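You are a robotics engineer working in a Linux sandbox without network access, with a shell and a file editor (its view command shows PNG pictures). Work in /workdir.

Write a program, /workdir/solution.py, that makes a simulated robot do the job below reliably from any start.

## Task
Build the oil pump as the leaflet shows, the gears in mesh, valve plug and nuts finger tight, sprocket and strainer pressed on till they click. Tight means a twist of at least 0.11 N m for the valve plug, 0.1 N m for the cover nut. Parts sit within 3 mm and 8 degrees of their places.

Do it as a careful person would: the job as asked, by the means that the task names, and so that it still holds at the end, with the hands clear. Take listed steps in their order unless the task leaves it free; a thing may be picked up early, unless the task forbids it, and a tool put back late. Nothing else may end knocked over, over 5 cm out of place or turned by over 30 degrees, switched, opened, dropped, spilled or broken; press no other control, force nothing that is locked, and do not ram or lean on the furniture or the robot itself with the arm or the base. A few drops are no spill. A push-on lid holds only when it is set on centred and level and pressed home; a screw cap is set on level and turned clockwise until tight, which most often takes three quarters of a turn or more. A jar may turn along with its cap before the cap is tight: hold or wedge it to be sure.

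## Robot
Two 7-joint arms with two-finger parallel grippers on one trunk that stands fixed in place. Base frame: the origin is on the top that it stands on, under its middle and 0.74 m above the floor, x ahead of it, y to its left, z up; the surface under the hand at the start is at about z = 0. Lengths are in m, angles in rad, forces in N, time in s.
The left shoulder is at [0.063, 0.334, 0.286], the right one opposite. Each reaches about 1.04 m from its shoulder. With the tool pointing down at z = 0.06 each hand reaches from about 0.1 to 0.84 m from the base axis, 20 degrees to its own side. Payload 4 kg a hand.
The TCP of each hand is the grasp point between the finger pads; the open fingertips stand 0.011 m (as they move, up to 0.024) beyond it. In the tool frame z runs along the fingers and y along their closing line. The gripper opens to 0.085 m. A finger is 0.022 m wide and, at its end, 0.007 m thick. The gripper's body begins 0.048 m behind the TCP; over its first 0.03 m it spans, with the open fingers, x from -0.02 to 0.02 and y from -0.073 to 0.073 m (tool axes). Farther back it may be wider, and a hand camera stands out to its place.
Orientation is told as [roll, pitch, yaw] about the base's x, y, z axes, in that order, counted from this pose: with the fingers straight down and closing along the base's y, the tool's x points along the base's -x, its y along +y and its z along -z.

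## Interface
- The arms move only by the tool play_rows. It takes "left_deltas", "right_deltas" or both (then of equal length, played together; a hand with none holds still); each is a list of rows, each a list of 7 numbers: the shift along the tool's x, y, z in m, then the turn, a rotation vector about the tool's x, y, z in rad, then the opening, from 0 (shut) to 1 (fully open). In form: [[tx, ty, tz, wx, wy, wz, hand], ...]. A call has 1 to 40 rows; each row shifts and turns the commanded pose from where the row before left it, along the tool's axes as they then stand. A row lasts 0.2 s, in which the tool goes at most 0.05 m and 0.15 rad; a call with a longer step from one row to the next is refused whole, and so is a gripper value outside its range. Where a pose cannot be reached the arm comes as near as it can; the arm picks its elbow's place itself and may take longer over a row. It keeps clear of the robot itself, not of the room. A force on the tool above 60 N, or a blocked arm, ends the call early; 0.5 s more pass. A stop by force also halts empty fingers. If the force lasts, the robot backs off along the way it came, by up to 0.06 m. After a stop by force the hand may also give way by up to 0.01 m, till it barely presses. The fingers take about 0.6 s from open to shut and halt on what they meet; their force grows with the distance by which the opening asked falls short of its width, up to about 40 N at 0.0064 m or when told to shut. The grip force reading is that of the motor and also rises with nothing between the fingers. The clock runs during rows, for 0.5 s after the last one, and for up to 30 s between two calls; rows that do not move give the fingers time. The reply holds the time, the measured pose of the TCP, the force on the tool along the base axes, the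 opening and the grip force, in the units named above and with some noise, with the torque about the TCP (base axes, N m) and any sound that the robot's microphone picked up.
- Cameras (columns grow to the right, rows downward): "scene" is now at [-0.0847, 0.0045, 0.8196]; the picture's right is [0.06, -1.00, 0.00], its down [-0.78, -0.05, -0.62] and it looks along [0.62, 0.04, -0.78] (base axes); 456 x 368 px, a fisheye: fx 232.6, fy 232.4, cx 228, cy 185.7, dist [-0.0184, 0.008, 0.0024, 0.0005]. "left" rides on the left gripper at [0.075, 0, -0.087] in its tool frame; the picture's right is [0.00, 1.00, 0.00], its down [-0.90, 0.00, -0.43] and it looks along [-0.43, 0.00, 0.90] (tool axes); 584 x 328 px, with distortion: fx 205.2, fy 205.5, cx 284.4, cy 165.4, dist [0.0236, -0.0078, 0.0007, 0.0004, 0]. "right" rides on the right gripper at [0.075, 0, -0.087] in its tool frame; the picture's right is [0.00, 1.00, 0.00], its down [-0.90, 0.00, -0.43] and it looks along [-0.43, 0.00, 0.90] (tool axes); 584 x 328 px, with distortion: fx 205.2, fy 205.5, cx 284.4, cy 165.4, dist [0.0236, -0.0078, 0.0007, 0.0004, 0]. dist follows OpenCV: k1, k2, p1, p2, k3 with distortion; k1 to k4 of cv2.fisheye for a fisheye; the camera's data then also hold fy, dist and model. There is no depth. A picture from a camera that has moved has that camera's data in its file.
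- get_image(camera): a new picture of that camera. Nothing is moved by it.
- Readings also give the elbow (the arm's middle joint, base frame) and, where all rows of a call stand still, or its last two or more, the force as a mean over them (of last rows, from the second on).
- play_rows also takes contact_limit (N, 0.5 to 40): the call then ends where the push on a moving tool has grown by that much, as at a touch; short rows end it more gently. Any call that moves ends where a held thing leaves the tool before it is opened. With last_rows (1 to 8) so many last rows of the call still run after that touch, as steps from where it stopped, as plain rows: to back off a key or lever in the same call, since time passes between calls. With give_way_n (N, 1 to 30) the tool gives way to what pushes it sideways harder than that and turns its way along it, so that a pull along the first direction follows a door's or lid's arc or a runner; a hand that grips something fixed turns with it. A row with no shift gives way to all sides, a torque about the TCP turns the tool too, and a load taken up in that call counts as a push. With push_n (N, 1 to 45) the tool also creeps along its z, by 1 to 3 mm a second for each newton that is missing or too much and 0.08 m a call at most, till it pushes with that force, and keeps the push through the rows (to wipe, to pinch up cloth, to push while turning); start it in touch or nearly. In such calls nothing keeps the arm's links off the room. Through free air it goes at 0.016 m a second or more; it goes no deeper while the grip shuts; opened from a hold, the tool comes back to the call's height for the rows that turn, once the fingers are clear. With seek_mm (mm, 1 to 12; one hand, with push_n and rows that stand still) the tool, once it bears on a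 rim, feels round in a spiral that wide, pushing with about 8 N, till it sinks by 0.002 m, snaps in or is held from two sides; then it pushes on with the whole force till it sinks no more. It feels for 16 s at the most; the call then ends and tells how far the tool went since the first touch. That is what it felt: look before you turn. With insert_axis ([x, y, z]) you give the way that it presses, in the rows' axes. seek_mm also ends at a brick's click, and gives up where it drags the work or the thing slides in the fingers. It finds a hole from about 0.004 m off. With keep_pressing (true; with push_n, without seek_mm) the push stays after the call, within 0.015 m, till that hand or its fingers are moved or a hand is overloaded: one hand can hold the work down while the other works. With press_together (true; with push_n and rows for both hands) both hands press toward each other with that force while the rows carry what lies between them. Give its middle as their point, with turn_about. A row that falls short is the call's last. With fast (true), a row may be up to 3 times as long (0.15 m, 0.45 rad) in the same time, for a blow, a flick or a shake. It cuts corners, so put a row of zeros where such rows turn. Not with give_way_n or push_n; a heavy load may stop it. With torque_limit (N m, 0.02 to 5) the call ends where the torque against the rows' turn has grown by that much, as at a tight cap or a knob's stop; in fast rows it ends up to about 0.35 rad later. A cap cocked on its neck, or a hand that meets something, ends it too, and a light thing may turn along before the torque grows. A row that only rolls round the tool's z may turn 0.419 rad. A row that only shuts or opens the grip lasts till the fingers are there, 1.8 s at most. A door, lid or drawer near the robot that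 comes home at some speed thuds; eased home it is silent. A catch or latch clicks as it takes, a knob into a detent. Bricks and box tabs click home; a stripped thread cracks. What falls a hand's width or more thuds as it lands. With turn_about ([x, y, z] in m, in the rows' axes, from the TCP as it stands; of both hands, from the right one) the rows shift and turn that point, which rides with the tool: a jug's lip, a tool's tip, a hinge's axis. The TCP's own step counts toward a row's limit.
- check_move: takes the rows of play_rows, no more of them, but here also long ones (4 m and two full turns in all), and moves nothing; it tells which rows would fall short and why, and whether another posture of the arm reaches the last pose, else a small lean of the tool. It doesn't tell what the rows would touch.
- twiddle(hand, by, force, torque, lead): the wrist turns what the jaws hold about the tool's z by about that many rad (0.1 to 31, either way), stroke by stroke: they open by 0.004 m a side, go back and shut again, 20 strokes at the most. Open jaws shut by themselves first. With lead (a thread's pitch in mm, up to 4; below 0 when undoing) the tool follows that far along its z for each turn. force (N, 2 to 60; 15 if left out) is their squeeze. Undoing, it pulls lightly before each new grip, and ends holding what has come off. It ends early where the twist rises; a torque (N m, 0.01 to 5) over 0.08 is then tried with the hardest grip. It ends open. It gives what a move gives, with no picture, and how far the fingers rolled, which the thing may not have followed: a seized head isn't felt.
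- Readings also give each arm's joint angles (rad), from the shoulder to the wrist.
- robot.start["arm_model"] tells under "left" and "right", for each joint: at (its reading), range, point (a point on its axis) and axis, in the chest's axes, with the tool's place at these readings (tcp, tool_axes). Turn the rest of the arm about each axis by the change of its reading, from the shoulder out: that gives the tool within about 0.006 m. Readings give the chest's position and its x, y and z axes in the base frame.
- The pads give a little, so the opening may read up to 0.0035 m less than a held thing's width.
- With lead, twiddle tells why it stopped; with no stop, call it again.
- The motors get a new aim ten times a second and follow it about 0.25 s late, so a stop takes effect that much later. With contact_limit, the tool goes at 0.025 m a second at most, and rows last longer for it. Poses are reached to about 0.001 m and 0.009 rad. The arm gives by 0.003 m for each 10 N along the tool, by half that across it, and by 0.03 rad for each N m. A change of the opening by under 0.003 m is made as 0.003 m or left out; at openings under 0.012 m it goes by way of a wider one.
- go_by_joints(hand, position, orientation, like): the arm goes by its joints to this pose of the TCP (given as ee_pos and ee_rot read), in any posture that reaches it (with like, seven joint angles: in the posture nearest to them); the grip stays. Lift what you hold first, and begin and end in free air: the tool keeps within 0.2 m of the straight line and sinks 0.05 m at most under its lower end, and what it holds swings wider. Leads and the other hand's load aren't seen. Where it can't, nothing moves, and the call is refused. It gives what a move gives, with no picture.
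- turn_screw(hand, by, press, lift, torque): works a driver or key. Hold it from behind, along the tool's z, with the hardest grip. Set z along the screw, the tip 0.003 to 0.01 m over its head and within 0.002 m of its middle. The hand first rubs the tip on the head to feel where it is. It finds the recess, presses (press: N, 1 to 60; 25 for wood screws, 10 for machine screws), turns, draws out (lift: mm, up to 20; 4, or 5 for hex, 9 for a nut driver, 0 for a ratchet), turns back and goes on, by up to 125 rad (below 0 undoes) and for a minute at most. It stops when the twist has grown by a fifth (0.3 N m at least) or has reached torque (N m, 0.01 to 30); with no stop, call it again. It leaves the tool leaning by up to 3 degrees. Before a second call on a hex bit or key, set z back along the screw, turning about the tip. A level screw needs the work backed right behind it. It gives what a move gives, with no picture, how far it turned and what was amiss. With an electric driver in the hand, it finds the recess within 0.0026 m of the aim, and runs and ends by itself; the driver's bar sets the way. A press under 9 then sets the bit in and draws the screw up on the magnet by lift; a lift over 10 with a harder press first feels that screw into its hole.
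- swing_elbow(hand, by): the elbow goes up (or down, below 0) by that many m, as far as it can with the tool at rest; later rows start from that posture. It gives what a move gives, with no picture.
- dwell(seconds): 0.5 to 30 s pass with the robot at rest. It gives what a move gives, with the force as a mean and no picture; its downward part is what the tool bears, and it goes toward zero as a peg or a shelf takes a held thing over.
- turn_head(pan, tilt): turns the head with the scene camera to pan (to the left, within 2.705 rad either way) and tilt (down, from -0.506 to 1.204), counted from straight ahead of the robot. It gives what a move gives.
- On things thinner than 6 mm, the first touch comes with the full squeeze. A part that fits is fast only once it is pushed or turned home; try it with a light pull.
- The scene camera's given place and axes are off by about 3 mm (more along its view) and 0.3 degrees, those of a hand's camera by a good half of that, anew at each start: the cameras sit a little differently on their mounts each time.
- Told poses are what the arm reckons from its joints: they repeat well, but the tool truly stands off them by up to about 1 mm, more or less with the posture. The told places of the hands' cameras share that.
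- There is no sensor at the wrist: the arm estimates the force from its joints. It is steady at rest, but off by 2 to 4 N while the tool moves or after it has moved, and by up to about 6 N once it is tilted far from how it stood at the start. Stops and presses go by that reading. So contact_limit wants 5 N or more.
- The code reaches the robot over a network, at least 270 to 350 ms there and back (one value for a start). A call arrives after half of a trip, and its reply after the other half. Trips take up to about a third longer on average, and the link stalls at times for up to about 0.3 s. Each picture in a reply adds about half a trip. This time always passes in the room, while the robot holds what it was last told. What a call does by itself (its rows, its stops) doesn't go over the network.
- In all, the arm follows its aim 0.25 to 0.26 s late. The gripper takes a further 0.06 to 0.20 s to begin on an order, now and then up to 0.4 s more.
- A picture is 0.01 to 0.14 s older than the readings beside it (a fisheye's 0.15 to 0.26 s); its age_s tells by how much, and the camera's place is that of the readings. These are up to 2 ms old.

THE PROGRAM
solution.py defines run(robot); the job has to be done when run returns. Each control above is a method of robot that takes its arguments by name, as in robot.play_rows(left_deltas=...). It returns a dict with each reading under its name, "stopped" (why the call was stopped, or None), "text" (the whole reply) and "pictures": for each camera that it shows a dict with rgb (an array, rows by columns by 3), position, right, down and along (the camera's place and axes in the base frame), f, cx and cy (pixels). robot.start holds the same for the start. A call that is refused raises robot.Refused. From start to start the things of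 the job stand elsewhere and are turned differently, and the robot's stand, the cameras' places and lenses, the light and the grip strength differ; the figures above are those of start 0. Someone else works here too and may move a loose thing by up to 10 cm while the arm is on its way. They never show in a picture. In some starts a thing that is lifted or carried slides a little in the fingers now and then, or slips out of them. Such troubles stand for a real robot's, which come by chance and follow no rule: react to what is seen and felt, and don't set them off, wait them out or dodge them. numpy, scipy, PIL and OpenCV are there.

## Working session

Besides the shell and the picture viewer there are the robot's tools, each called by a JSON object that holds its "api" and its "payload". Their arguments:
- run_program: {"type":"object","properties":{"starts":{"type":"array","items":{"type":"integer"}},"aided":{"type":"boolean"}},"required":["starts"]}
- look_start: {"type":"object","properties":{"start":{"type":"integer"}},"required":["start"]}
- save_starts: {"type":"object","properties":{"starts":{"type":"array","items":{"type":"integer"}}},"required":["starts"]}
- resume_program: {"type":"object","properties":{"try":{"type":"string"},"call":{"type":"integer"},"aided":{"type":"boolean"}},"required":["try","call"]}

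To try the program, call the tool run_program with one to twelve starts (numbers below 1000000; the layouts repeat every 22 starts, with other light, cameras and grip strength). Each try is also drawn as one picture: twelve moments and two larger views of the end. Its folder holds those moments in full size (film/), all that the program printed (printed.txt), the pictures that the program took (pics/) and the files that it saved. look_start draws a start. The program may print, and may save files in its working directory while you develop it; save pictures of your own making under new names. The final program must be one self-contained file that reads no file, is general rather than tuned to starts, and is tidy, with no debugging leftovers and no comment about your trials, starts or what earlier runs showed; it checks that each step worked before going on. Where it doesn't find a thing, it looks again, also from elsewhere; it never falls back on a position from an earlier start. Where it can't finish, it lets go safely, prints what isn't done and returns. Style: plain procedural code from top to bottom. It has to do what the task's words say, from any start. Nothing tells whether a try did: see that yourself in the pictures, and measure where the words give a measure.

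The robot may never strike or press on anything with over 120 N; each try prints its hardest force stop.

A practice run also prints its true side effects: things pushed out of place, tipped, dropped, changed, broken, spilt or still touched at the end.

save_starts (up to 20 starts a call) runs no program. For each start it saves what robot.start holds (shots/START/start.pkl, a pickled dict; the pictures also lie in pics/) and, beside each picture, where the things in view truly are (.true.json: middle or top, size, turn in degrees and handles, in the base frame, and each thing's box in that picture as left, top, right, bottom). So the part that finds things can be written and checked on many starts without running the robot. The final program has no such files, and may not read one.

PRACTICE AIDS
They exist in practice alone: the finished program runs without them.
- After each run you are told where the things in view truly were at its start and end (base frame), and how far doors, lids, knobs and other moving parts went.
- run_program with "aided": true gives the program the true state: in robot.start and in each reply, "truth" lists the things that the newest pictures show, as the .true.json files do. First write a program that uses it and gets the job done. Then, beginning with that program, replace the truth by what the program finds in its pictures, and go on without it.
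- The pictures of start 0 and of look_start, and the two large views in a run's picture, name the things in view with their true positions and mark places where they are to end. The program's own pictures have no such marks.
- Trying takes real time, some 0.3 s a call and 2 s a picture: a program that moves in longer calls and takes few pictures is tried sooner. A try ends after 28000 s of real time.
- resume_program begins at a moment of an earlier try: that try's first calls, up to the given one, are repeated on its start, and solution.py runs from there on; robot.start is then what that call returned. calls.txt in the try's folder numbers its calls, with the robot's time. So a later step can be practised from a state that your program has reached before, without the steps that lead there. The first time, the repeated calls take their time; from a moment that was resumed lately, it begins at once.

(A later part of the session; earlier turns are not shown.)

View /workdir/dev/v.png

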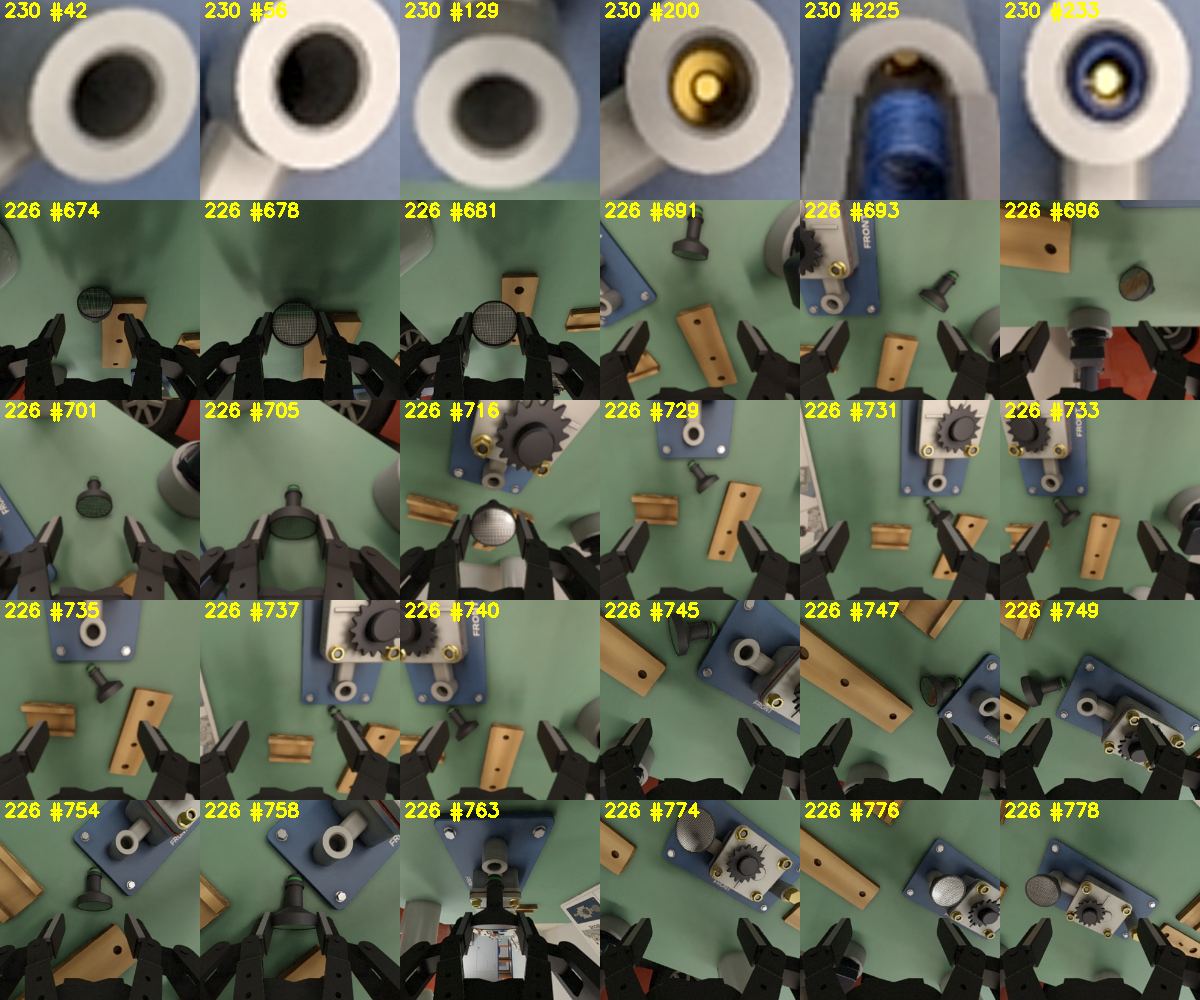

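```bash
cd /workdir && md5sum solution.py runs/03[78]_start*/solution.py | awk '{print $1}' | sort | uniq -c; grep -H "Trying again\|Stopped\|couldn't" runs/03[78]_start*/printed.txt | sed 's#runs/03._start##; s#/printed.txt##'; echo; echo slips $(cat runs/03[78]_start*/printed.txt | grep -c "slipped out") in $(grep -l "slipped out" runs/03[78]_start*/printed.txt | wc -l); echo slips+fall tries $(grep -l "slipped out\|didn't stay" runs/03[78]_start*/printed.txt | wc -l); echo slid $(cat runs/03[78]_start*/printed.txt | grep -c "has slid"); echo moved $(cat runs/03[78]_start*/printed.txt | grep -c "isn't where it was"); for f in runs/03[78]_start*/printed.txt; do grep -c "is in place" $f; done | sort | uniq -c; grep -n "truth\|open(\|pickle\|TODO" solution.py
```

```text
     23 2a276f734247fdef84fec352972408fb
211:Trying again: the nut slipped out of the fingers.
211:Trying again: the strainer slipped out of the fingers.
213:Trying again: the plug is no longer where it was seen.
213:Trying again: the plug isn't where it was.
213:Trying again: the nut slipped out of the fingers.
214:Trying again: the idler gear slipped out of the fingers.
214:Trying again: the spring slipped out of the fingers.
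215:Trying again: the plug is no longer where it was seen.
215:Trying again: the plug isn't where it was.
215:Trying again: the plug has slid in the fingers.
215:Trying again: the plug slipped out of the fingers.
215:Trying again: the cover slipped out of the fingers.
217:Trying again: the piston is no longer where it was seen.
217:Trying again: the piston isn't where it was.
218:Trying again: the nut slipped out of the fingers.
220:Trying again: the drive gear slipped out of the fingers.
220:Trying again: the fingers met something beside the spring.
220:Trying again: the fingers met something beside the spring.
220:Trying again: the nut slipped out of the fingers.
220:Trying again: the nut slipped out of the fingers.
224:Trying again: the spring is no longer where it was seen.
224:Trying again: the spring isn't where it was.
224:Trying again: the nut slipped out of the fingers.
225:Trying again: the plug slipped out of the fingers.
225:Trying again: the plug slipped out of the fingers.
225:Trying again: the plug slipped out of the fingers.
226:Trying again: the sprocket is no longer where it was seen.
226:Trying again: the sprocket isn't where it was.
226:Trying again: the strainer didn't stay in its place.
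227:Trying again: the cover isn't where it was.
228:Trying again: the plug has slid in the fingers.
228:Trying again: the nut slipped out of the fingers.
228:Trying again: the nut is no longer where it was seen.
228:Trying again: the nut isn't where it was.
230:Trying again: the nut is no longer where it was seen.
230:Trying again: the nut isn't where it was.
231:Trying again: the drive gear slipped out of the fingers.
231:Trying again: the spring slipped out of the fingers.

slips 18 in 10
slips+fall tries 11
slid 2
moved 8
     22 14
```

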